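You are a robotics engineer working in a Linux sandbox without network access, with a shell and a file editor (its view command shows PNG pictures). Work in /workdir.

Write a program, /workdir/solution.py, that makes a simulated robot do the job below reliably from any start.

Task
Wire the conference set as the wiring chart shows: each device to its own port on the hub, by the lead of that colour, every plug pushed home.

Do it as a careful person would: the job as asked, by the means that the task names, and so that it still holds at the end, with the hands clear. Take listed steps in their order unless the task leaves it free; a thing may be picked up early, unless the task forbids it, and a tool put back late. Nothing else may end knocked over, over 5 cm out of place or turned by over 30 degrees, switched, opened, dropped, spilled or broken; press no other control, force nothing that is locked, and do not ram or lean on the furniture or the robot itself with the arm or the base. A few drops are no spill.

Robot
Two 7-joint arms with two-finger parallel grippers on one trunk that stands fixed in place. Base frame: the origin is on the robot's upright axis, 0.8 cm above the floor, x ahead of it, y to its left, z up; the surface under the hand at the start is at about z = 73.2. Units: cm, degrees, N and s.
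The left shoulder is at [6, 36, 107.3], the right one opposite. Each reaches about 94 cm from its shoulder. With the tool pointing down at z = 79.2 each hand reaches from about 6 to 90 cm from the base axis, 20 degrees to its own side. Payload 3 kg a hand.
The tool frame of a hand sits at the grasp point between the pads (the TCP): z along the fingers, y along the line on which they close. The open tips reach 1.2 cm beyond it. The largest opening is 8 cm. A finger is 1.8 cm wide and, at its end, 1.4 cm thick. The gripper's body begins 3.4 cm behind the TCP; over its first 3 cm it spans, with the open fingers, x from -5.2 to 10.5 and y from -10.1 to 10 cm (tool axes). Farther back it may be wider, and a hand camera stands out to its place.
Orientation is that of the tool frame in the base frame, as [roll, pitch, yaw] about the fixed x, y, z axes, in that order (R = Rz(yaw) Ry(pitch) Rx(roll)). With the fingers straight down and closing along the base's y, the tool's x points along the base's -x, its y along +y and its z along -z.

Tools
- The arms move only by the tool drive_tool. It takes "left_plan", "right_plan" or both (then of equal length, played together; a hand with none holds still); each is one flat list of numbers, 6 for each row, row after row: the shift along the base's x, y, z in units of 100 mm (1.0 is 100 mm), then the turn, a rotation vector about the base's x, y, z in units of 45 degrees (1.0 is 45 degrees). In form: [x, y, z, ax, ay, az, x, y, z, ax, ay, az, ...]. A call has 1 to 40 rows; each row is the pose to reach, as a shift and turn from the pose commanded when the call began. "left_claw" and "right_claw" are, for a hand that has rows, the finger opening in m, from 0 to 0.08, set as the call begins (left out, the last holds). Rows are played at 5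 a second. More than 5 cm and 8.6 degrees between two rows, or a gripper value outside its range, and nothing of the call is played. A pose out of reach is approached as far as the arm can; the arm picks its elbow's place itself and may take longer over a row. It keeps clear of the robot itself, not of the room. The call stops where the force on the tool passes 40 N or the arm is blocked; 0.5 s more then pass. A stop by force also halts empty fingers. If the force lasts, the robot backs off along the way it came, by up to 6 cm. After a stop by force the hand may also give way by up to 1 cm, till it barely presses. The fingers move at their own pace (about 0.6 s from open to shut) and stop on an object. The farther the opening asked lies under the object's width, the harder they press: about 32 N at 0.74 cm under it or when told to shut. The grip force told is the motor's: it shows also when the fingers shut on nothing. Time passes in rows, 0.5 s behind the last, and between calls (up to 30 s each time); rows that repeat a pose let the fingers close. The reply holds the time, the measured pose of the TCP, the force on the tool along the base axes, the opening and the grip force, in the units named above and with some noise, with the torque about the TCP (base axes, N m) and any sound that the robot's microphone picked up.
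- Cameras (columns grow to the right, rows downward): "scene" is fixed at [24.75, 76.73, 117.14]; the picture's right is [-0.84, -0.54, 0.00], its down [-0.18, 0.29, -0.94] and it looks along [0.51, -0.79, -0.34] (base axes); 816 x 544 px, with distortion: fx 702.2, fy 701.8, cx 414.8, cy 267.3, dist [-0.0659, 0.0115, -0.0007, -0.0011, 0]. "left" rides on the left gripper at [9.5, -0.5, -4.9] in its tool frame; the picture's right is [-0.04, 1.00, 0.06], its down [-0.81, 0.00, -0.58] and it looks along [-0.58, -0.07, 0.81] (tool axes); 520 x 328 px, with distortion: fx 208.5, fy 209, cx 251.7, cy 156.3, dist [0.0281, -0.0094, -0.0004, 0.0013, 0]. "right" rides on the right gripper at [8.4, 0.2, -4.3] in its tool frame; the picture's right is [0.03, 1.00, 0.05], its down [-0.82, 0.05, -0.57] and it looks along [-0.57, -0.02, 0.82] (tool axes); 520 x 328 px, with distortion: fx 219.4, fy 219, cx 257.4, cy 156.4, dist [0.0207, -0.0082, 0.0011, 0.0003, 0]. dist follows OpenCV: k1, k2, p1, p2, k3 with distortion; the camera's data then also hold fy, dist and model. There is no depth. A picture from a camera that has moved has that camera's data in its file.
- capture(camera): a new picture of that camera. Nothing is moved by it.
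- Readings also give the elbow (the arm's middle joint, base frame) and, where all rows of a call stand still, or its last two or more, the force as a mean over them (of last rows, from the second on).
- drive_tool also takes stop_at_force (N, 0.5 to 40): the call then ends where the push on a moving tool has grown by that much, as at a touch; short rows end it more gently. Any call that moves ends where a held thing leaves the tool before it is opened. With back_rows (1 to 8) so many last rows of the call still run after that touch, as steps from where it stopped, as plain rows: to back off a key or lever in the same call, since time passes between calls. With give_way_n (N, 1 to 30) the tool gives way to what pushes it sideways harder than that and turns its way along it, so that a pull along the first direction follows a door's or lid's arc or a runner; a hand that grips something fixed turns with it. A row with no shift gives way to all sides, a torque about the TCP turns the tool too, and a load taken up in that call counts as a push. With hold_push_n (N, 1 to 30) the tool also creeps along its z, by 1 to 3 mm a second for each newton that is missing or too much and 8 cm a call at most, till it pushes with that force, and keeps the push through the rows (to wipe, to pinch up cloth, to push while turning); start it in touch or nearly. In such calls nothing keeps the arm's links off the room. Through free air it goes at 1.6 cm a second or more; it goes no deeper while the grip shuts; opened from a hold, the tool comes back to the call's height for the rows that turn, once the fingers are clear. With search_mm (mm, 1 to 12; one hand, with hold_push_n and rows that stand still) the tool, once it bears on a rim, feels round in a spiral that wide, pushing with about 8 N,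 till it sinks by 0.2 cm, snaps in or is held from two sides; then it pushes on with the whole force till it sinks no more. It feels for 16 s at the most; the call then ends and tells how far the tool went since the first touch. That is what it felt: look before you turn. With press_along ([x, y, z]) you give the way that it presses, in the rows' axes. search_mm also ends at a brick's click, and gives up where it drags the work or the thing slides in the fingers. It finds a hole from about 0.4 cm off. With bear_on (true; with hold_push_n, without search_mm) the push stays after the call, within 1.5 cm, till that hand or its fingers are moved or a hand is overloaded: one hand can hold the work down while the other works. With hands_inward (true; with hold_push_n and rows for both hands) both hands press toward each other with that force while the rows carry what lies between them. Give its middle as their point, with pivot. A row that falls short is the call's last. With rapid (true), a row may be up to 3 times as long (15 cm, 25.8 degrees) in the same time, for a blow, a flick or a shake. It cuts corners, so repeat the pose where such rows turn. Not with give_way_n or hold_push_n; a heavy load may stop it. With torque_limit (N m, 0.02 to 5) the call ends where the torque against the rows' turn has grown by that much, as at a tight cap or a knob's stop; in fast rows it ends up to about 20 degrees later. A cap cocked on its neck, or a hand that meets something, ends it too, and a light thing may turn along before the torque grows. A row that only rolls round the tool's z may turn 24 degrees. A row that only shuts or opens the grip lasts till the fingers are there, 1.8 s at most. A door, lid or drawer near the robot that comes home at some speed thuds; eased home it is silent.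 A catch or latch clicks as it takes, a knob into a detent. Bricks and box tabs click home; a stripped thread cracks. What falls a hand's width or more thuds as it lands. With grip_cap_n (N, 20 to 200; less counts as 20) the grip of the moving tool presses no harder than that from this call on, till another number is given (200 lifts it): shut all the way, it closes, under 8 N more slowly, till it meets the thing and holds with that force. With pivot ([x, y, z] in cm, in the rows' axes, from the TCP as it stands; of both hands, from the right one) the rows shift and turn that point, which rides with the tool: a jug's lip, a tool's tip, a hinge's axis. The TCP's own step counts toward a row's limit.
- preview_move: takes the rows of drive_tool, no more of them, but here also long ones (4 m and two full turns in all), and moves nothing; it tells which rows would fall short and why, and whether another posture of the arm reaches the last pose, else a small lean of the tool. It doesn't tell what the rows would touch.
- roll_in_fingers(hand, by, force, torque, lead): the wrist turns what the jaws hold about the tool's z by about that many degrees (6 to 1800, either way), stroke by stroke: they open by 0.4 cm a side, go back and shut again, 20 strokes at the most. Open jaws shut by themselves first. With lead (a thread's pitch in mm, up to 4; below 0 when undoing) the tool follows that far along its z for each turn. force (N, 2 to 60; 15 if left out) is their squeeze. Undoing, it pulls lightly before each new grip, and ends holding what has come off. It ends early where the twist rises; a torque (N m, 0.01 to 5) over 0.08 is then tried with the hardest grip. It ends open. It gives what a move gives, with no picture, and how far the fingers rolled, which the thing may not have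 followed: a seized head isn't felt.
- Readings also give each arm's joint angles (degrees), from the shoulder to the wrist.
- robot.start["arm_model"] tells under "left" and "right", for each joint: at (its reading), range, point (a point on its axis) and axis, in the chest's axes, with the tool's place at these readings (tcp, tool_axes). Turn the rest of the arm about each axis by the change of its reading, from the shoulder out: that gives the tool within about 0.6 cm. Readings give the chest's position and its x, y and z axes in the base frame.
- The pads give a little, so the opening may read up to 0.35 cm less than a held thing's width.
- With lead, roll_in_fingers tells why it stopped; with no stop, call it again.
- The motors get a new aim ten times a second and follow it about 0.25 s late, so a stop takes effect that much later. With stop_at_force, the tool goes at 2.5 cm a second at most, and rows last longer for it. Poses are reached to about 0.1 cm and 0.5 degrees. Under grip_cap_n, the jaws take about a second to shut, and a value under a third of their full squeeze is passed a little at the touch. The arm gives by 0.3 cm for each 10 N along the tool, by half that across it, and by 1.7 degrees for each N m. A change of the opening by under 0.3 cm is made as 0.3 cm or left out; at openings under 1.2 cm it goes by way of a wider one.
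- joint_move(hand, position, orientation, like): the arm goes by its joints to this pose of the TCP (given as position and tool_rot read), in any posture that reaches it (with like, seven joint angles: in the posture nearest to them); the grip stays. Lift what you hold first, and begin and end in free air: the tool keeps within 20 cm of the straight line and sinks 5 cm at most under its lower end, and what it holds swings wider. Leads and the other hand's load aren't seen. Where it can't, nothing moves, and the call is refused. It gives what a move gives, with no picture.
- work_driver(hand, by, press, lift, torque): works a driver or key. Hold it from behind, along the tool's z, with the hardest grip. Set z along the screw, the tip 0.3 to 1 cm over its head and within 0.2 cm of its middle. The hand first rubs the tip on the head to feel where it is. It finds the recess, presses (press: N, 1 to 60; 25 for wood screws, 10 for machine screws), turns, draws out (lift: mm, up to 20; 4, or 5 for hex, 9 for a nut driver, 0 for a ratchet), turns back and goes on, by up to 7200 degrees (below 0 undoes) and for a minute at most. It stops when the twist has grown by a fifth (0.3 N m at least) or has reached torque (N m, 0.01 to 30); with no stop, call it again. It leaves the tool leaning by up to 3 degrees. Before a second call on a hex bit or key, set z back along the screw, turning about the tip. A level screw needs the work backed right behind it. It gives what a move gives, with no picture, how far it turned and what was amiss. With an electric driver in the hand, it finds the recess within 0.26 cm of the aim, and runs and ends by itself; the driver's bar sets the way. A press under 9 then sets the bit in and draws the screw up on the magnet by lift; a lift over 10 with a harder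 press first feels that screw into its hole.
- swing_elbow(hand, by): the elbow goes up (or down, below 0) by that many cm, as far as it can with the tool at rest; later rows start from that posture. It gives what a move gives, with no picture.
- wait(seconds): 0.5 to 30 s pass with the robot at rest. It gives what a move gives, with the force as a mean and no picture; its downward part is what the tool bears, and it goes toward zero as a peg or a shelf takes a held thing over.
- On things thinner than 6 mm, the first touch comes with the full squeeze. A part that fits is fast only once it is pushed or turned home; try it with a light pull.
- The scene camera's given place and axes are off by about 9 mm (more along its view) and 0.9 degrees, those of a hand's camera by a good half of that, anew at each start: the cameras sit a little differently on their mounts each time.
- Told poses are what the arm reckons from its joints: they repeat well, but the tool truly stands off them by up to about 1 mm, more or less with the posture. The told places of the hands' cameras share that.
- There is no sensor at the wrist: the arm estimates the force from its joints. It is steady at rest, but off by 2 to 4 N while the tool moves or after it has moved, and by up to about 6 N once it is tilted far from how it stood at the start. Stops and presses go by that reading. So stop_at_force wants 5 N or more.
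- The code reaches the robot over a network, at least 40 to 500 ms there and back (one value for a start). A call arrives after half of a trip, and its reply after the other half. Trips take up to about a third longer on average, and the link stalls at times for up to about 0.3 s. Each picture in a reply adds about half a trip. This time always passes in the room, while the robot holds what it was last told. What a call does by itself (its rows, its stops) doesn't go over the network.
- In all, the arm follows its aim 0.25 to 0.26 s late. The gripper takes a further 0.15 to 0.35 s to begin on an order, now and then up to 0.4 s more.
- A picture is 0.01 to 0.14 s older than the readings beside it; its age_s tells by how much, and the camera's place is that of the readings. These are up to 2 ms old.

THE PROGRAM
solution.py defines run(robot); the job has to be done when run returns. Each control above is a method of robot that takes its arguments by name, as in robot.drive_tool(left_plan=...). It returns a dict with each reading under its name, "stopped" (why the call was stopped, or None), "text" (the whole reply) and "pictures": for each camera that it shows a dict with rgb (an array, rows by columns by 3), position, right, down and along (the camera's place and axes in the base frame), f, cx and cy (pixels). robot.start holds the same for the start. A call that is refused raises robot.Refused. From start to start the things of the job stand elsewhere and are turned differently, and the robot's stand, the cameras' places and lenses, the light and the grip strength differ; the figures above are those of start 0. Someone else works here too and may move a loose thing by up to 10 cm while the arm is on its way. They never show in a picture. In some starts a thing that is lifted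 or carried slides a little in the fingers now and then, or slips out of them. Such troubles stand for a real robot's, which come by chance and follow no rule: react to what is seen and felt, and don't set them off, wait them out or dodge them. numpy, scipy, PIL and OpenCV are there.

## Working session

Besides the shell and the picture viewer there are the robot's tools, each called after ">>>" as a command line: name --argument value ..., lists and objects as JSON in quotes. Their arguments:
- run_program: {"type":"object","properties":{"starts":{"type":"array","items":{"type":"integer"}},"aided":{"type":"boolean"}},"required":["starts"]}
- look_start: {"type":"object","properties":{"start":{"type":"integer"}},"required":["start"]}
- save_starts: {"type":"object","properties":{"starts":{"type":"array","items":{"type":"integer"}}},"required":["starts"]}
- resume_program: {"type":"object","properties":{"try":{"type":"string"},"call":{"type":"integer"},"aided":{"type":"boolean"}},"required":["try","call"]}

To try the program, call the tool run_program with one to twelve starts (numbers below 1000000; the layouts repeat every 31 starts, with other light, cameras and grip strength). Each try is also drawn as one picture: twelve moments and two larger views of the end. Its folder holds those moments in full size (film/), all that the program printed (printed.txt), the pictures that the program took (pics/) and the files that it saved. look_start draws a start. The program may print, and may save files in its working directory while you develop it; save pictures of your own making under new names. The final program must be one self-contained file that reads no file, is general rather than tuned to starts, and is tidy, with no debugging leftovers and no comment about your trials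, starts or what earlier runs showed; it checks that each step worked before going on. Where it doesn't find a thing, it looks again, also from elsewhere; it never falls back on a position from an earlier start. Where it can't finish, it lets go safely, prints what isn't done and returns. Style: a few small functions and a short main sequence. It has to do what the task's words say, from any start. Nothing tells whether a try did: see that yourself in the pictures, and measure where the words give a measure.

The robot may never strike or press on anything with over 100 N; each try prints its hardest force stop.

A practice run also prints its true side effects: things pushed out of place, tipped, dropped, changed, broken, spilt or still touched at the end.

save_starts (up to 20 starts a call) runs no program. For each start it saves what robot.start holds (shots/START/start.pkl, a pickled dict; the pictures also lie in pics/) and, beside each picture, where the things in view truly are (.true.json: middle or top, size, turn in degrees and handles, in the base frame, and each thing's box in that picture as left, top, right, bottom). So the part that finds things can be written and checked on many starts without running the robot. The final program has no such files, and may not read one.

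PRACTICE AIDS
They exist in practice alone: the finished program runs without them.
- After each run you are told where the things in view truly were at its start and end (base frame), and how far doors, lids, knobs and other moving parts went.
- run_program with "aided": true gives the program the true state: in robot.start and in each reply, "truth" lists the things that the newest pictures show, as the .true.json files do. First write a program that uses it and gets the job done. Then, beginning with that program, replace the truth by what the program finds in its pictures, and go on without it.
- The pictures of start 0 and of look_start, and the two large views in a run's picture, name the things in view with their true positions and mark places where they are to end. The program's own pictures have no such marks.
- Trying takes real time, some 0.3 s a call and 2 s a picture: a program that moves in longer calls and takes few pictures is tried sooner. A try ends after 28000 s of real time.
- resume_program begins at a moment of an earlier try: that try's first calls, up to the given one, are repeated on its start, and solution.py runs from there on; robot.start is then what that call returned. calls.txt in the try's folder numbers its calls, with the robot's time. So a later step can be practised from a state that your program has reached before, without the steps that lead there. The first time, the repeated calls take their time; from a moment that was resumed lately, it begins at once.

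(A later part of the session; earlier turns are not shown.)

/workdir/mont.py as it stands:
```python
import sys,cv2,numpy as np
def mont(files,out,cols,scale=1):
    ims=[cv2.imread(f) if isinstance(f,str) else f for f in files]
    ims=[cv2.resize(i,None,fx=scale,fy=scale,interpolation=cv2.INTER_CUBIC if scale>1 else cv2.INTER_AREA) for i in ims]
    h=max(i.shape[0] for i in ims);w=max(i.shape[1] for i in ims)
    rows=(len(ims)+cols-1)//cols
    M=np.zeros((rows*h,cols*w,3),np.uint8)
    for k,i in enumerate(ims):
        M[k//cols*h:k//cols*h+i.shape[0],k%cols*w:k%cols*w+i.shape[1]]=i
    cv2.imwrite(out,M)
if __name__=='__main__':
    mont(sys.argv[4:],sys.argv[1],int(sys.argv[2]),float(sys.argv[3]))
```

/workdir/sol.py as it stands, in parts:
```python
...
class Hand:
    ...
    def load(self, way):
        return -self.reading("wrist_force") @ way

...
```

View /workdir/runs/041_start146/film.png

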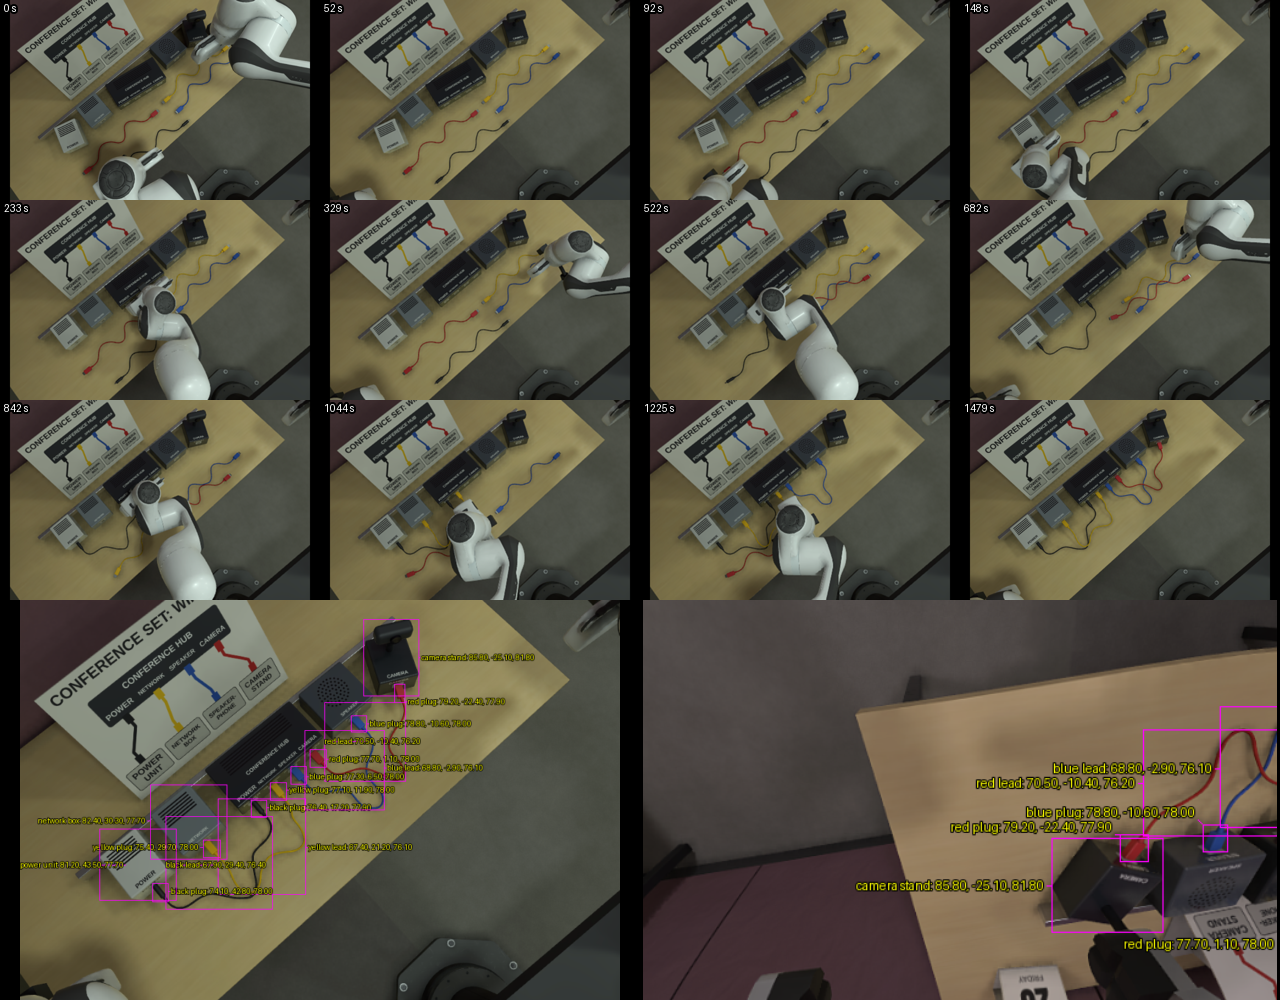

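```bash
cd /workdir && cat > ends.py <<'E'
"""depths from the run replies: line = start | table yaw | hub plugs bk ye bl rd | device plugs bk ye bl rd | boxes (name x y yaw)"""
import sys, numpy as np
TIP=dict(k=1.0,y=1.3,b=.9,r=.9)
def ax(yaw): a=np.radians(yaw+90); return np.array([np.cos(a),np.sin(a)]),np.array([-np.sin(a),np.cos(a)])
for line in open(sys.argv[1]):
    s,yaw,hub,dev,box=line.split('|'); A,L=ax(float(yaw))
    H=dict(zip('kybr',np.array(hub.split(),float).reshape(4,2))); D=dict(zip('kybr',np.array(dev.split(),float).reshape(4,2)))
    B={b.split()[0]:np.array(b.split()[1:],float) for b in box.split(',')}
    sq=[b for b in B.values() if abs(b[2]-float(yaw))<1.5]
    if len(sq)>1:
        d=max((p[:2]-q[:2] for p in sq for q in sq),key=lambda d:d@L)
        if d@L>25: L=d/np.linalg.norm(d); A=np.array([L[1],-L[0]])
    rail=np.mean([b[:2]@A for b in sq]); out=s+' dev:'
    for c in 'kybr':
        if c in B: a,l=ax(B[c][2]); out+=' %s %.2f '%(c,(D[c]-B[c][:2])@a+7+(1-TIP[c])/2)
        else: out+=' %s~%.2f '%(c,D[c]@A-rail+7+(1-TIP[c])/2)
    out+='| hub vs rail:'+''.join(' %.2f'%(H[c]@A-rail+7+(1-TIP[c])/2) for c in 'kybr')
    out+=' | pitch'+''.join(' %.1f'%((H[a]-H[b])@L) for a,b in ('ky','yb','br'))
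    print(out)
E
cat > tmp/e041.txt <<'E'
136|-86|73.0 23.8 73.7 18.4 73.8 13.1 74.2 7.6|71.2 48.1 72.3 35.9 75.3 -4.9 76.2 -18.3|k 78.2 48.6 -86,y 79.2 36.4 -86,r 83.4 -17.8 -86
137|-78|71.5 20.2 73.0 14.9 73.9 9.6 75.0 4.2|65.7 47.9 69.3 31.7 77.6 -7.8 80.4 -20.6|k 72.6 49.4 -78,y 76.1 33.1 -78
138|-102|77.2 -2.4 76.3 -7.7 74.9 -13.0 73.8 -18.3|83.0 24.7 79.9 9.4 71.4 -29.7 68.0 -45.7|r 74.9 -47.2 -102,b 78.3 -31.2 -102,k 89.9 23.2 -102
139|-88|76.0 7.2 76.5 1.8 76.4 -3.6 76.7 -9.1|74.9 32.9 75.6 19.1 77.2 -20.7 77.1 -34.9|k 82.0 33.2 -88,r 84.0 -36.6 -103,y 82.6 19.4 -88
140|-91|74.5 4.7 74.4 -0.8 74.1 -6.2 74.1 -11.6|74.9 28.7 74.8 16.2 73.7 -24.2 73.5 -39.0|r 80.6 -39.1 -91,k 82.0 28.6 -91,b 80.9 -24.4 -91
141|-85|72.0 29.3 72.7 23.9 72.9 18.5 73.4 13.0|69.5 58.9 71.3 40.5 74.4 1.0 75.5 -13.4|k 76.6 59.5 -85,y 78.1 41.0 -85
142|-77|70.1 26.6 71.4 21.3 72.5 16.0 73.7 10.7|65.1 48.4 67.9 37.0 76.7 -2.8 79.9 -16.9|k 72.0 50.0 -77,y 74.6 38.5 -77
143|-100|78.1 7.6 77.4 2.1 76.2 -3.3 75.5 -8.5|83.1 36.8 80.0 17.5 73.3 -21.4 70.9 -35.1|r 78.0 -36.3 -100,b 80.3 -22.6 -100,k 90.1 35.7 -100
144|-101|79.6 -2.7 78.7 -8.0 77.6 -13.3 76.4 -18.7|84.8 23.7 82.2 9.4 74.2 -30.3 71.4 -43.4|r 78.4 -44.7 -100,b 81.1 -31.7 -101
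145|-77|71.3 38.3 72.6 33.0 73.6 27.7 74.9 22.4|65.7 62.7 68.9 49.7 77.6 10.2 80.6 -3.0|k 72.7 64.3 -77,y 75.6 51.1 -77
146|-85|76.4 17.2 77.1 11.9 77.3 6.5 77.7 1.1|74.1 42.8 75.4 29.7 78.8 -10.6 79.2 -22.4|k 81.2 43.5 -85,r 85.8 -25.1 -111,y 82.4 30.3 -85
147|-89|77.5 3.7 77.8 -1.8 77.7 -7.3 77.9 -12.6|76.9 29.8 77.5 16.5 78.1 -23.9 78.0 -43.0|r 85.0 -41.8 -80,k 84.0 30.0 -89
E
python3 ends.py tmp/e041.txt
cat > endm.py <<'E'
import sys,glob,cv2,numpy as np
ims=[]
for d in sorted(glob.glob(f'runs/{sys.argv[1]}_*')):
    im=cv2.imread(sorted(glob.glob(d+'/film/*.png'))[-1]); h,w=im.shape[:2]
    im=cv2.resize(im,(600,400),interpolation=cv2.INTER_AREA)
    im=np.clip(im*(95/im.mean()),0,255).astype(np.uint8)
    cv2.putText(im,d.split('start')[1],(500,385),0,1,(255,255,255),2); ims.append(im)
while len(ims)%3: ims.append(ims[0]*0)
cv2.imwrite('tmp/ends.png',np.vstack([np.hstack(ims[i:i+3]) for i in range(0,len(ims),3)])); print(w,h)
E
python3 endm.py 041
```

```text
136 dev: k -0.02  y -0.07  b~-0.03  r -0.17 | hub vs rail: -0.14 -0.01 -0.12 -0.15 | pitch 5.4 5.3 5.5
137 dev: k -0.06  y -0.09  b~0.03  r~0.11 | hub vs rail: -0.16 0.05 0.03 -0.02 | pitch 5.5 5.4 5.5
138 dev: k -0.06  y~-0.05  b -0.01  r -0.01 | hub vs rail: -0.08 -0.01 -0.07 -0.05 | pitch 5.4 5.5 5.4
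139 dev: k -0.11  y -0.16  b~0.31  r -0.06 | hub vs rail: 0.04 0.20 0.11 0.22 | pitch 5.4 5.4 5.5
140 dev: k -0.10  y~-0.09  b -0.15  r -0.05 | hub vs rail: -0.00 -0.14 -0.13 -0.02 | pitch 5.5 5.4 5.4
141 dev: k -0.13  y 0.03  b~-0.18  r~-0.34 | hub vs rail: -0.16 -0.08 -0.15 -0.13 | pitch 5.4 5.4 5.5
142 dev: k -0.08  y -0.02  b~-0.22  r~-0.27 | hub vs rail: -0.09 -0.16 -0.08 -0.11 | pitch 5.5 5.4 5.4
143 dev: k -0.08  y~-0.09  b -0.05  r -0.15 | hub vs rail: -0.18 -0.11 -0.19 -0.02 | pitch 5.5 5.5 5.2
144 dev: k~0.15  y~0.17  b 0.01  r -0.07 | hub vs rail: 0.08 0.06 0.19 0.04 | pitch 5.4 5.4 5.5
145 dev: k -0.18  y 0.01  b~-0.27  r~-0.32 | hub vs rail: -0.14 -0.22 -0.23 -0.16 | pitch 5.5 5.4 5.5
146 dev: k -0.13  y -0.18  b~-0.08  r -0.08 | hub vs rail: -0.10 -0.01 -0.08 -0.15 | pitch 5.3 5.4 5.4
147 dev: k -0.10  y~0.12  b~0.21  r -0.05 | hub vs rail: 0.04 0.10 0.10 0.21 | pitch 5.5 5.5 5.3
640 400
```

View /workdir/tmp/ends.png

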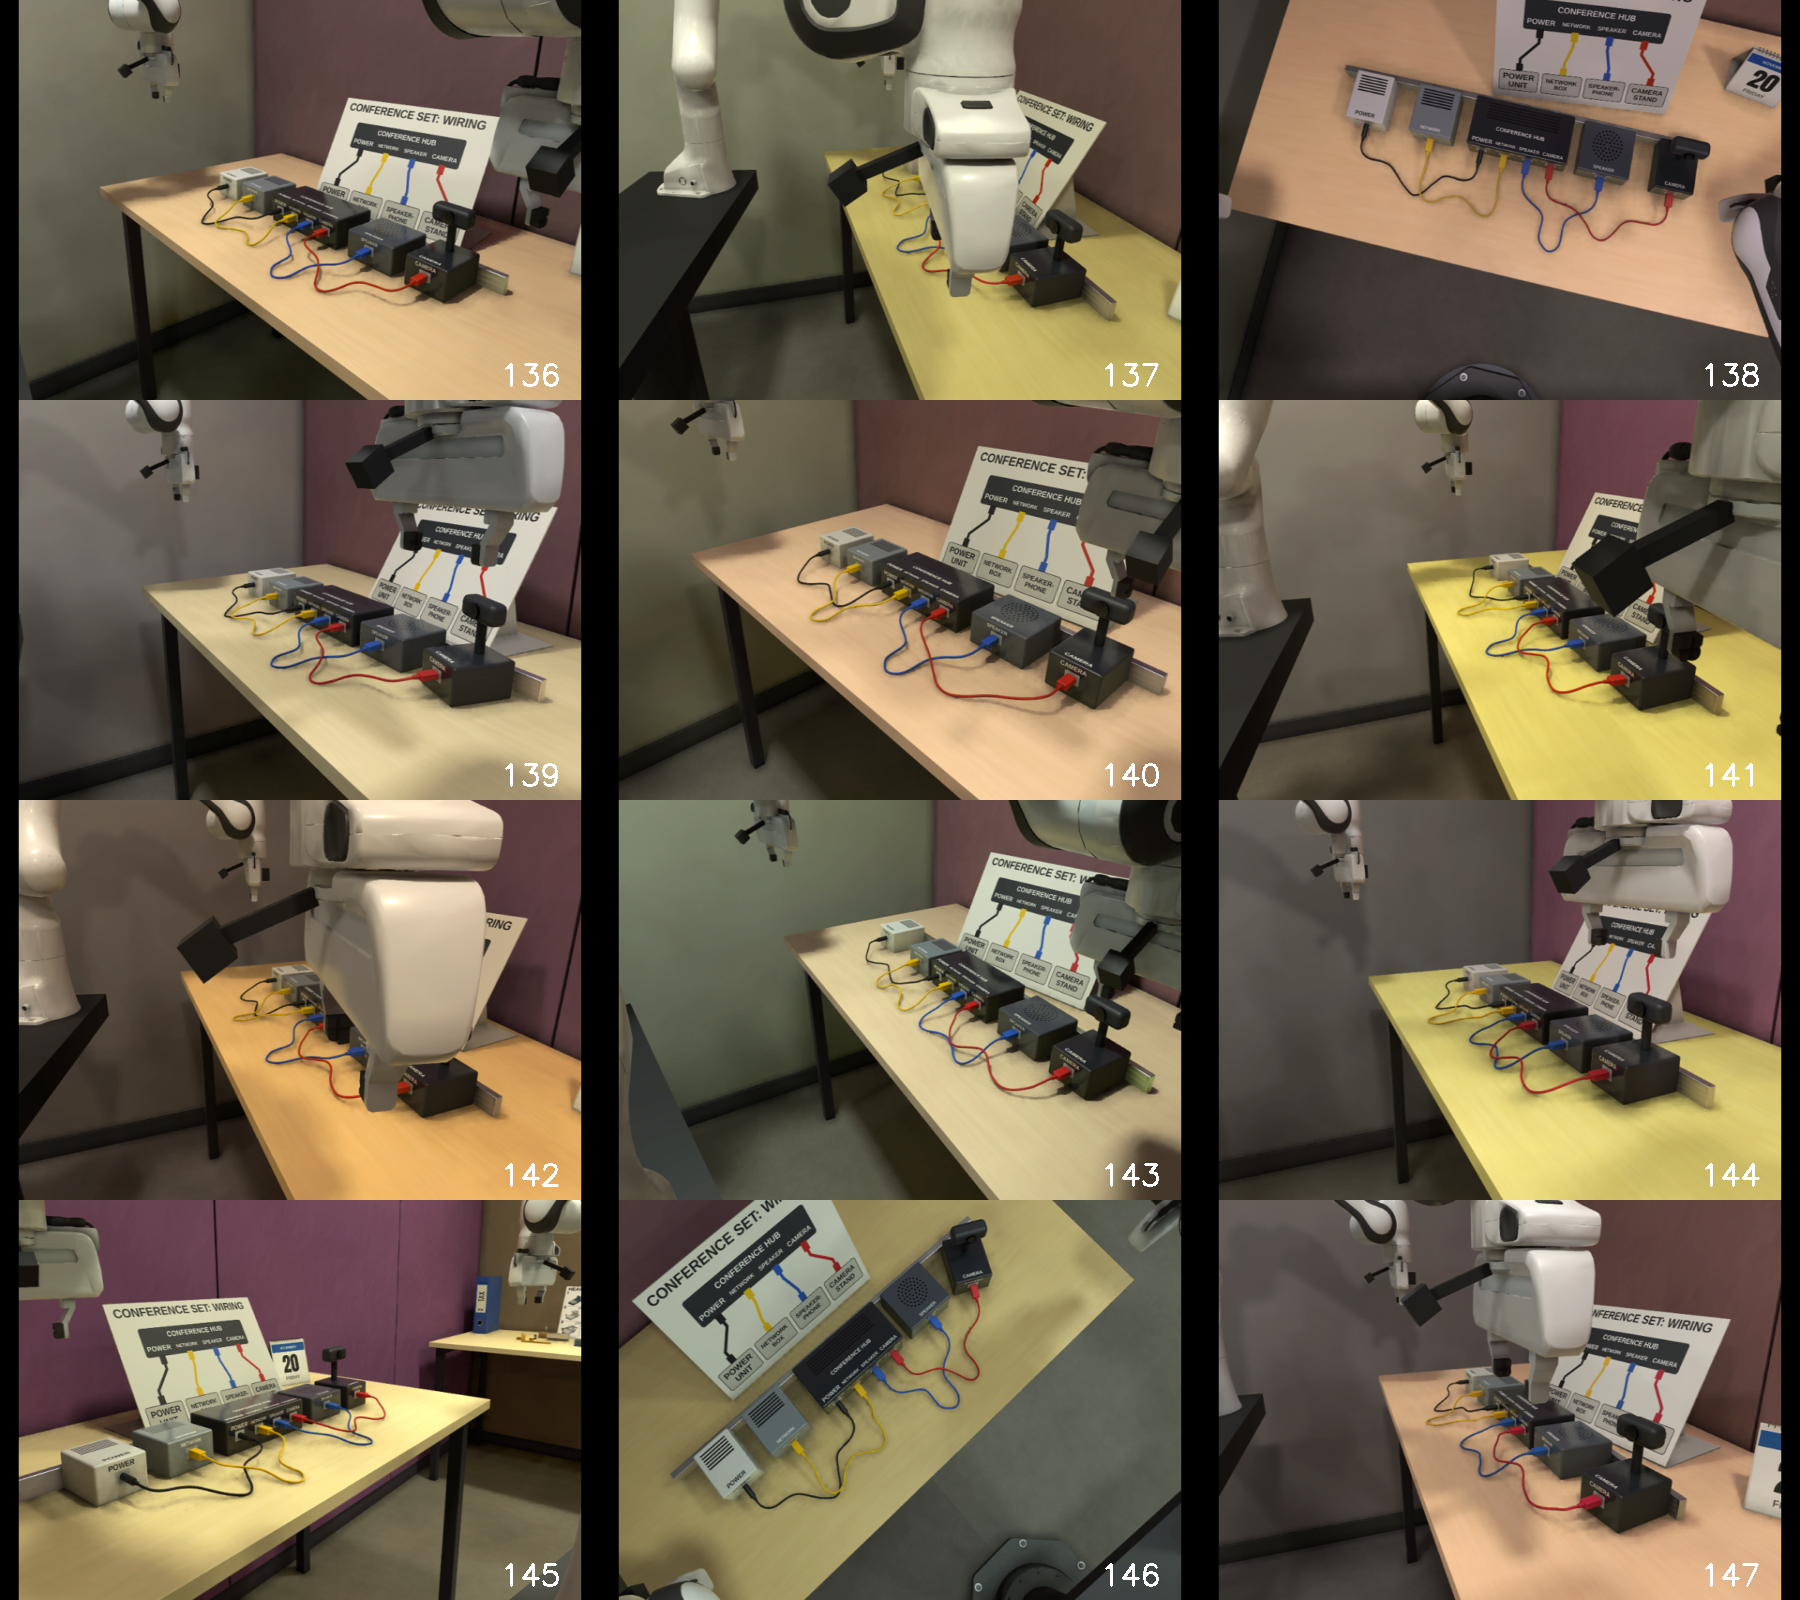

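```bash
cd /workdir && cat truth.py | head -60; cat lay2.py | head -60; ls shots/0 shots/0/pics; python3 - <<'E'
import json,glob
for f in glob.glob('shots/8/pics/*.true.json'):
    d=json.load(open(f)); d=d if isinstance(d,list) else d.get('things',d)
    print(f,[t['name'] for t in d])
E
cat build.sh
```

```text
import json,pickle
def truth(s):
    T=[]
    for c in ['scene','left','right']:
        for t in json.load(open(f'/workdir/shots/{s}/pics/000_{c}.true.json'))['things']:
            if not any(u['name']==t['name'] and u.get('centre')==t.get('centre') for u in T): T.append(t)
    return T
def start(s): return pickle.load(open(f'/workdir/shots/{s}/start.pkl','rb'))
from truth import *
import numpy as np,cv2
from mont import mont
C={'red':(0,0,220),'black':(0,0,0),'yellow':(0,190,220),'blue':(220,60,0)}
ims=[]
for s in range(31):
    T=truth(s); im=np.full((125,330,3),235,np.uint8); k=3
    P=np.array([t['centre'][:2] for t in T if 'plug' in t['name']]); c=P.mean(0)
    B=[t for t in T if 'plug' not in t['name'] and 'lead' not in t['name']]
    a=np.radians(np.median([t['yaw']+90 for t in B])) if B else 0
    R=np.array([[np.cos(a),np.sin(a)],[-np.sin(a),np.cos(a)]])
    x0=np.median([(R@(np.array(t['centre'][:2])-c))[0] for t in B])-5.5 if B else 12
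    def px(p): q=R@(np.array(p[:2])-c); return (int(165-q[1]*k),int(30-(q[0]-x0)*k))
    for n in C:
        Q=[t['centre'] for t in T if t['name']==n+' plug']
        for q in Q: cv2.circle(im,px(q),4,C[n],-1)
        if len(Q)==2: cv2.line(im,px(Q[0]),px(Q[1]),C[n],2)
    for t in B:
        p=np.array(t['centre'][:2]); b=np.radians(t['yaw']+90); d=np.array([np.cos(b),np.sin(b)]); l=np.array([-d[1],d[0]])
        w=t['size'][0]/2; cv2.polylines(im,[np.array([px(p+d*5.5*i+l*w*j) for i,j in((1,1),(1,-1),(-1,-1),(-1,1))])],True,(90,90,90),1)
    cv2.putText(im,'%d y%.0f'%(s,c[1]),(3,120),0,.45,(0,0,0)); cv2.rectangle(im,(0,0),(329,124),(0,0,0)); ims.append(im)
mont(ims,'tmp/a.png',5)
shots/0:
pics
start.pkl

shots/0/pics:
000_left.json
000_left.png
000_left.true.json
000_right.json
000_right.png
000_right.true.json
000_scene.json
000_scene.png
000_scene.true.json
shots/8/pics/000_scene.true.json ['yellow lead', 'yellow plug', 'yellow plug', 'black lead', 'black plug', 'black plug', 'red lead', 'red plug', 'red plug', 'blue lead', 'blue plug', 'blue plug', 'network box', 'power unit']
shots/8/pics/000_right.true.json ['yellow lead', 'yellow plug', 'yellow plug', 'black lead', 'black plug', 'black plug', 'red lead', 'red plug', 'red plug', 'blue lead', 'blue plug', 'blue plug', 'network box', 'power unit']
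shots/8/pics/000_left.true.json ['yellow lead', 'yellow plug', 'yellow plug', 'black lead', 'black plug', 'black plug', 'red lead', 'red plug', 'red plug', 'blue lead', 'blue plug', 'blue plug', 'network box', 'power unit']
#!/bin/bash
cd /workdir; cat src/[a-m]_*.py > sol.py
if [ "$1" = final ]; then grep -v '^ *note(' sol.py > solution.py; else cat sol.py src/z_dev.py $1 > solution.py; fi
python3 -m py_compile solution.py
```

>>> run_program --starts '[148,149,150,151,152,153,154]'

```text
start 148: the program ran to its end; ended at 1685 s after 928 calls; force stops 8, the hardest at 330 N; side effects: none; picture: runs/042_start148/film.png
truly, at the start (base frame, cm): yellow lead middle [74.4, -8.5, 74.0]; yellow plug middle [69.1, 8.5, 74.4], turned 11.0 degrees; yellow plug middle [75.7, -26.2, 74.4], turned -169.0 degrees; black lead middle [56.8, 23.1, 74.0]; black plug middle [54.3, 40.6, 74.3], turned 1.0 degrees; black plug middle [55.1, 5.6, 74.3], turned -179.0 degrees; red lead middle [66.3, 32.6, 74.0]; red plug middle [64.0, 50.1, 74.3], turned 1.0 degrees; red plug middle [64.5, 15.2, 74.3], turned -179.0 degrees; blue lead middle [65.9, -14.8, 74.0]; blue plug middle [61.4, 2.2, 74.3], turned 8.0 degrees; blue plug middle [66.3, -32.4, 74.3], turned -172.0 degrees; camera stand middle [86.3, -20.1, 80.9], turned -82.0 degrees; speakerphone middle [84.4, -6.7, 76.7], turned -82.0 degrees; power unit middle [74.3, 47.1, 76.8], turned -84.0 degrees
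truly, at the end (base frame, cm): yellow lead middle [63.4, 21.8, 75.3]; yellow plug middle [74.5, 14.7, 77.1], turned -82.0 degrees; yellow plug middle [69.6, 32.2, 77.2], turned -77.0 degrees; black lead middle [64.6, 32.4, 75.5]; black plug middle [69.7, 46.5, 77.1], turned -78.0 degrees; black plug middle [73.5, 20.1, 77.1], turned -83.0 degrees; red lead middle [69.8, -9.7, 75.6]; red plug middle [79.3, -21.0, 77.1], turned -82.0 degrees; red plug middle [75.7, 3.9, 77.1], turned -80.0 degrees; blue lead middle [67.8, -0.8, 75.0]; blue plug middle [77.4, -7.7, 77.1], turned -82.0 degrees; blue plug middle [75.0, 9.3, 77.1], turned -80.0 degrees; power unit middle [76.7, 47.7, 76.8], turned -82.0 degrees; network box middle [76.8, 33.6, 76.8], turned -79.0 degrees; camera stand middle [86.4, -20.0, 80.9], turned -82.0 degrees
setback: the black plug jammed in the power box
not done: the yellow lead is not pushed home in the network box

start 149: the program ran to its end; ended at 1596 s after 743 calls; force stops 0; side effects: none; picture: runs/042_start149/film.png
truly, at the start (base frame, cm): yellow lead middle [70.2, -19.9, 73.4]; yellow plug middle [69.6, -2.1, 73.8], turned -5.0 degrees; yellow plug middle [66.6, -37.2, 73.8], turned 175.0 degrees; black lead middle [67.6, 29.4, 73.4]; black plug middle [65.9, 46.9, 73.8], turned -1.0 degrees; black plug middle [65.1, 12.0, 73.8], turned 179.0 degrees; red lead middle [73.2, 30.0, 73.4]; red plug middle [72.9, 47.6, 73.7], turned -7.0 degrees; red plug middle [69.6, 12.8, 73.7], turned 175.0 degrees; blue lead middle [62.4, -12.8, 73.4]; blue plug middle [56.7, 3.9, 73.7], turned 12.0 degrees; blue plug middle [64.0, -30.2, 73.7], turned -168.0 degrees; network box middle [82.5, 24.7, 76.3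], turned -96.0 degrees; camera stand middle [78.5, -27.7, 80.4], turned -91.0 degrees
truly, at the end (base frame, cm): yellow lead middle [67.8, 17.4, 74.5]; yellow plug middle [76.1, 8.4, 76.5], turned -95.0 degrees; yellow plug middle [77.1, 25.0, 76.5], turned -93.0 degrees; black lead middle [70.4, 28.0, 74.9]; black plug middle [77.8, 41.4, 76.5], turned -93.0 degrees; black plug middle [76.3, 13.8, 76.5], turned -95.0 degrees; red lead middle [66.9, -14.4, 75.0]; red plug middle [75.4, -2.5, 76.5], turned -93.0 degrees; red plug middle [74.0, -27.3, 76.5], turned -93.0 degrees; blue lead middle [65.9, -5.3, 74.6]; blue plug middle [75.7, 3.0, 76.5], turned -93.0 degrees; blue plug middle [74.6, -14.5, 76.5], turned -92.0 degrees; camera stand middle [81.0, -27.7, 80.4], turned -93.0 degrees; power unit middle [84.9, 41.1, 76.3], turned -93.0 degrees

start 150: the program ran to its end; ended at 1791 s after 874 calls; force stops 0; side effects: none; picture: runs/042_start150/film.png
truly, at the start (base frame, cm): yellow lead middle [68.2, -29.9, 73.7]; yellow plug middle [71.6, -12.4, 74.1], turned -18.0 degrees; yellow plug middle [60.8, -46.0, 74.1], turned 162.0 degrees; black lead middle [67.6, 8.6, 73.7]; black plug middle [65.6, 26.1, 74.1], turned 0.0 degrees; black plug middle [65.5, -8.8, 74.1], turned 180.0 degrees; red lead middle [80.2, 17.2, 73.7]; red plug middle [81.5, 34.8, 74.0], turned -9.0 degrees; red plug middle [76.1, 0.3, 74.0], turned 171.0 degrees; blue lead middle [57.6, -25.2, 73.7]; blue plug middle [60.0, -7.7, 74.0], turned -14.0 degrees; blue plug middle [51.2, -41.5, 74.0], turned 166.0 degrees
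truly, at the end (base frame, cm): yellow lead middle [70.8, 6.8, 75.1]; yellow plug middle [81.9, 13.2, 76.8], turned -102.0 degrees; yellow plug middle [78.4, -3.2, 76.9], turned -102.0 degrees; black lead middle [74.8, 16.2, 75.2]; black plug middle [84.6, 27.3, 76.8], turned -101.0 degrees; black plug middle [79.3, 2.1, 76.8], turned -102.0 degrees; red lead middle [66.2, -24.8, 75.1]; red plug middle [70.9, -38.7, 76.9], turned -102.0 degrees; red plug middle [76.1, -13.8, 76.8], turned -100.0 degrees; blue lead middle [66.3, -15.1, 74.8]; blue plug middle [77.1, -8.4, 76.8], turned -102.0 degrees; blue plug middle [73.7, -25.3, 76.8], turned -101.0 degrees; camera stand middle [77.9, -40.2, 80.7], turned -102.0 degrees; speakerphone middle [80.7, -26.8, 76.5], turned -102.0 degrees; power unit middle [91.6, 25.9, 76.6], turned -102.0 degrees
setback: the yellow plug missed its socket in the network box

start 151: the program ran to its end; ended at 1434 s after 794 calls; force stops 1, the hardest at 40 N; side effects: none; picture: runs/042_start151/film.png
truly, at the start (base frame, cm): yellow lead middle [63.9, 2.5, 75.1]; yellow plug middle [58.9, 19.6, 75.5], turned 10.0 degrees; yellow plug middle [64.8, -15.2, 75.5], turned -170.0 degrees; black lead middle [62.1, 27.5, 75.1]; black plug middle [58.6, 44.8, 75.4], turned 5.0 degrees; black plug middle [61.6, 10.0, 75.5], turned -175.0 degrees; red lead middle [73.0, 28.7, 75.1]; red plug middle [71.4, 46.1, 75.4], turned 3.0 degrees; red plug middle [73.0, 11.3, 75.4], turned -177.0 degrees; blue lead middle [75.0, -16.3, 75.1]; blue plug middle [70.7, 0.7, 75.4], turned 7.0 degrees; blue plug middle [75.1, -33.9, 75.4], turned -173.0 degrees; network box middle [80.6, 35.1, 78.0], turned -80.0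 degrees; speakerphone middle [83.5, -4.7, 77.8], turned -82.0 degrees; conference hub middle [82.6, 16.0, 78.2], turned -80.0 degrees
truly, at the end (base frame, cm): yellow lead middle [67.3, 25.7, 76.4]; yellow plug middle [76.3, 34.7, 78.2], turned -86.0 degrees; yellow plug middle [77.5, 18.3, 78.2], turned -85.0 degrees; black lead middle [68.8, 36.2, 76.2]; black plug middle [76.9, 23.8, 78.2], turned -88.0 degrees; black plug middle [75.0, 49.6, 78.2], turned -85.0 degrees; red lead middle [73.8, -7.3, 77.2]; red plug middle [78.2, 7.5, 78.1], turned -85.0 degrees; red plug middle [80.4, -21.0, 78.3], turned -86.0 degrees; blue lead middle [70.0, 3.1, 76.2]; blue plug middle [79.2, -4.9, 78.2], turned -86.0 degrees; blue plug middle [77.8, 12.9, 78.2], turned -84.0 degrees; power unit middle [82.1, 50.2, 78.0], turned -86.0 degrees; network box middle [83.2, 35.3, 78.0], turned -86.0 degrees; camera stand middle [87.5, -20.5, 82.0], turned -86.0 degrees

start 152: the program ran to its end; ended at 1536 s after 818 calls; force stops 1, the hardest at 40 N; side effects: none; picture: runs/042_start152/film.png
truly, at the start (base frame, cm): yellow lead middle [64.6, -17.9, 74.5]; yellow plug middle [68.4, -0.5, 74.9], turned -19.0 degrees; yellow plug middle [56.9, -33.9, 74.9], turned 161.0 degrees; black lead middle [72.6, 30.0, 74.5]; black plug middle [70.0, 47.7, 74.9], turned 1.0 degrees; black plug middle [70.3, 12.6, 74.9], turned 174.0 degrees; red lead middle [69.8, 24.6, 74.7]; red plug middle [74.5, 41.3, 74.9], turned -23.0 degrees; red plug middle [61.0, 9.8, 74.8], turned 155.0 degrees; blue lead middle [72.0, -13.2, 74.5]; blue plug middle [74.5, 4.2, 74.8], turned -15.0 degrees; blue plug middle [65.4, -29.5, 74.8], turned 165.0 degrees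; camera stand middle [81.3, -35.3, 81.5], turned -86.0 degrees; speakerphone middle [82.3, -19.5, 77.3], turned -85.0 degrees; power unit middle [84.2, 34.3, 77.4], turned -89.0 degrees
truly, at the end (base frame, cm): yellow lead middle [69.8, 12.3, 75.6]; yellow plug middle [78.4, 3.9, 77.7], turned -94.0 degrees; yellow plug middle [79.1, 20.0, 77.6], turned -92.0 degrees; black lead middle [71.5, 22.4, 75.9]; black plug middle [78.3, 9.4, 77.6], turned -96.0 degrees; black plug middle [79.6, 34.7, 77.6], turned -92.0 degrees; red lead middle [69.9, -20.7, 76.1]; red plug middle [76.3, -34.9, 77.6], turned -93.0 degrees; red plug middle [77.6, -6.9, 77.6], turned -91.0 degrees; blue lead middle [68.9, -10.1, 75.6]; blue plug middle [77.0, -19.2, 77.6], turned -93.0 degrees; blue plug middle [77.9, -1.5, 77.7], turned -91.0 degrees; camera stand middle [83.3, -35.3, 81.5], turned -93.0 degrees; power unit middle [86.7, 34.4, 77.4], turned -93.0 degrees; speakerphone middle [84.1, -19.6, 77.3], turned -93.0 degrees

start 153: the program ran to its end; ended at 2001 s after 1045 calls; force stops 1, the hardest at 40 N; side effects: none; picture: runs/042_start153/film.png
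truly, at the start (base frame, cm): yellow lead middle [60.1, -20.5, 74.1]; yellow plug middle [68.0, -4.2, 74.5], turned -14.0 degrees; yellow plug middle [59.7, -38.5, 74.5], turned 166.0 degrees; black lead middle [67.6, 23.0, 74.1]; black plug middle [60.6, 39.1, 74.4], turned 17.0 degrees; black plug middle [70.6, 5.6, 74.4], turned -163.0 degrees; red lead middle [75.9, 30.9, 74.3]; red plug middle [84.1, 45.7, 74.4], turned -17.0 degrees; red plug middle [73.7, 12.4, 74.4], turned 163.0 degrees; blue lead middle [73.3, -29.1, 74.1]; blue plug middle [67.9, -12.5, 74.4], turned 12.0 degrees; blue plug middle [74.9, -46.7, 74.4], turned -166.0 degrees; speakerphone middle [84.1, -17.4, 76.8], turned -90.0 degrees; camera stand middle [83.7, -32.5, 81.0], turned -100.0 degrees; conference hub middle [84.5, 2.3, 77.1], turned -90.0 degrees
truly, at the end (base frame, cm): yellow lead middle [70.1, 15.2, 75.8]; yellow plug middle [77.8, 5.0, 77.2], turned -89.0 degrees; yellow plug middle [77.9, 22.8, 77.2], turned -92.0 degrees; black lead middle [70.3, 23.1, 75.1]; black plug middle [77.6, 10.5, 77.2], turned -93.0 degrees; black plug middle [77.7, 35.7, 77.2], turned -88.0 degrees; red lead middle [70.6, -17.8, 75.8]; red plug middle [77.5, -5.8, 77.2], turned -89.0 degrees; red plug middle [77.2, -33.0, 77.1], turned -91.0 degrees; blue lead middle [68.9, -8.9, 75.2]; blue plug middle [77.3, -17.2, 77.2], turned -91.0 degrees; blue plug middle [77.6, -0.4, 77.2], turned -89.0 degrees; camera stand middle [84.4, -33.0, 81.0], turned -90.0 degrees; power unit middle [84.9, 35.7, 76.9], turned -90.0 degrees; network box middle [84.8, 22.7, 76.9], turned -90.0 degrees
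setback: the yellow plug jammed in the hub box
setback: the red plug missed its socket in the hub box

start 154: the program ran to its end; ended at 1347 s after 745 calls; force stops 0; side effects: none; picture: runs/042_start154/film.png
truly, at the start (base frame, cm): yellow lead middle [74.7, -0.5, 74.9]; yellow plug middle [71.5, 16.7, 75.3], turned 9.0 degrees; yellow plug middle [77.1, -18.1, 75.3], turned -171.0 degrees; black lead middle [53.0, 51.5, 74.9]; black plug middle [49.2, 68.7, 75.2], turned 6.0 degrees; black plug middle [52.7, 33.9, 75.2], turned -174.0 degrees; red lead middle [64.9, 42.8, 74.9]; red plug middle [60.0, 59.7, 75.2], turned 14.0 degrees; red plug middle [68.5, 25.8, 75.2], turned -166.0 degrees; blue lead middle [65.4, 2.4, 74.9]; blue plug middle [62.4, 19.7, 75.2], turned 3.0 degrees; blue plug middle [64.3, -15.2, 75.2], turned -177.0 degrees; network box middle [71.1, 47.2, 77.8], turned -80.0 degrees; power unit middle [70.4, 61.3, 77.8], turned -78.0 degrees; speakerphone middle [81.8, 9.6, 77.6], turned -78.0 degrees; camera stand middle [84.6, -8.5, 81.8], turned -66.0 degrees
truly, at the end (base frame, cm): yellow lead middle [58.8, 36.2, 76.3]; yellow plug middle [66.7, 46.1, 78.0], turned -77.0 degrees; yellow plug middle [70.2, 30.9, 78.0], turned -78.0 degrees; black lead middle [58.5, 46.2, 76.4]; black plug middle [63.5, 59.8, 78.0], turned -77.0 degrees; black plug middle [68.8, 36.1, 78.0], turned -78.0 degrees; red lead middle [69.6, 4.2, 76.9]; red plug middle [78.8, -9.4, 78.1], turned -78.0 degrees; red plug middle [72.3, 20.2, 78.0], turned -76.0 degrees; blue lead middle [64.1, 14.8, 76.2]; blue plug middle [71.1, 25.5, 78.0], turned -78.0 degrees; blue plug middle [75.0, 8.1, 78.0], turned -78.0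 degrees; power unit middle [70.5, 61.4, 77.8], turned -78.0 degrees; network box middle [73.5, 47.6, 77.8], turned -78.0 degrees
```

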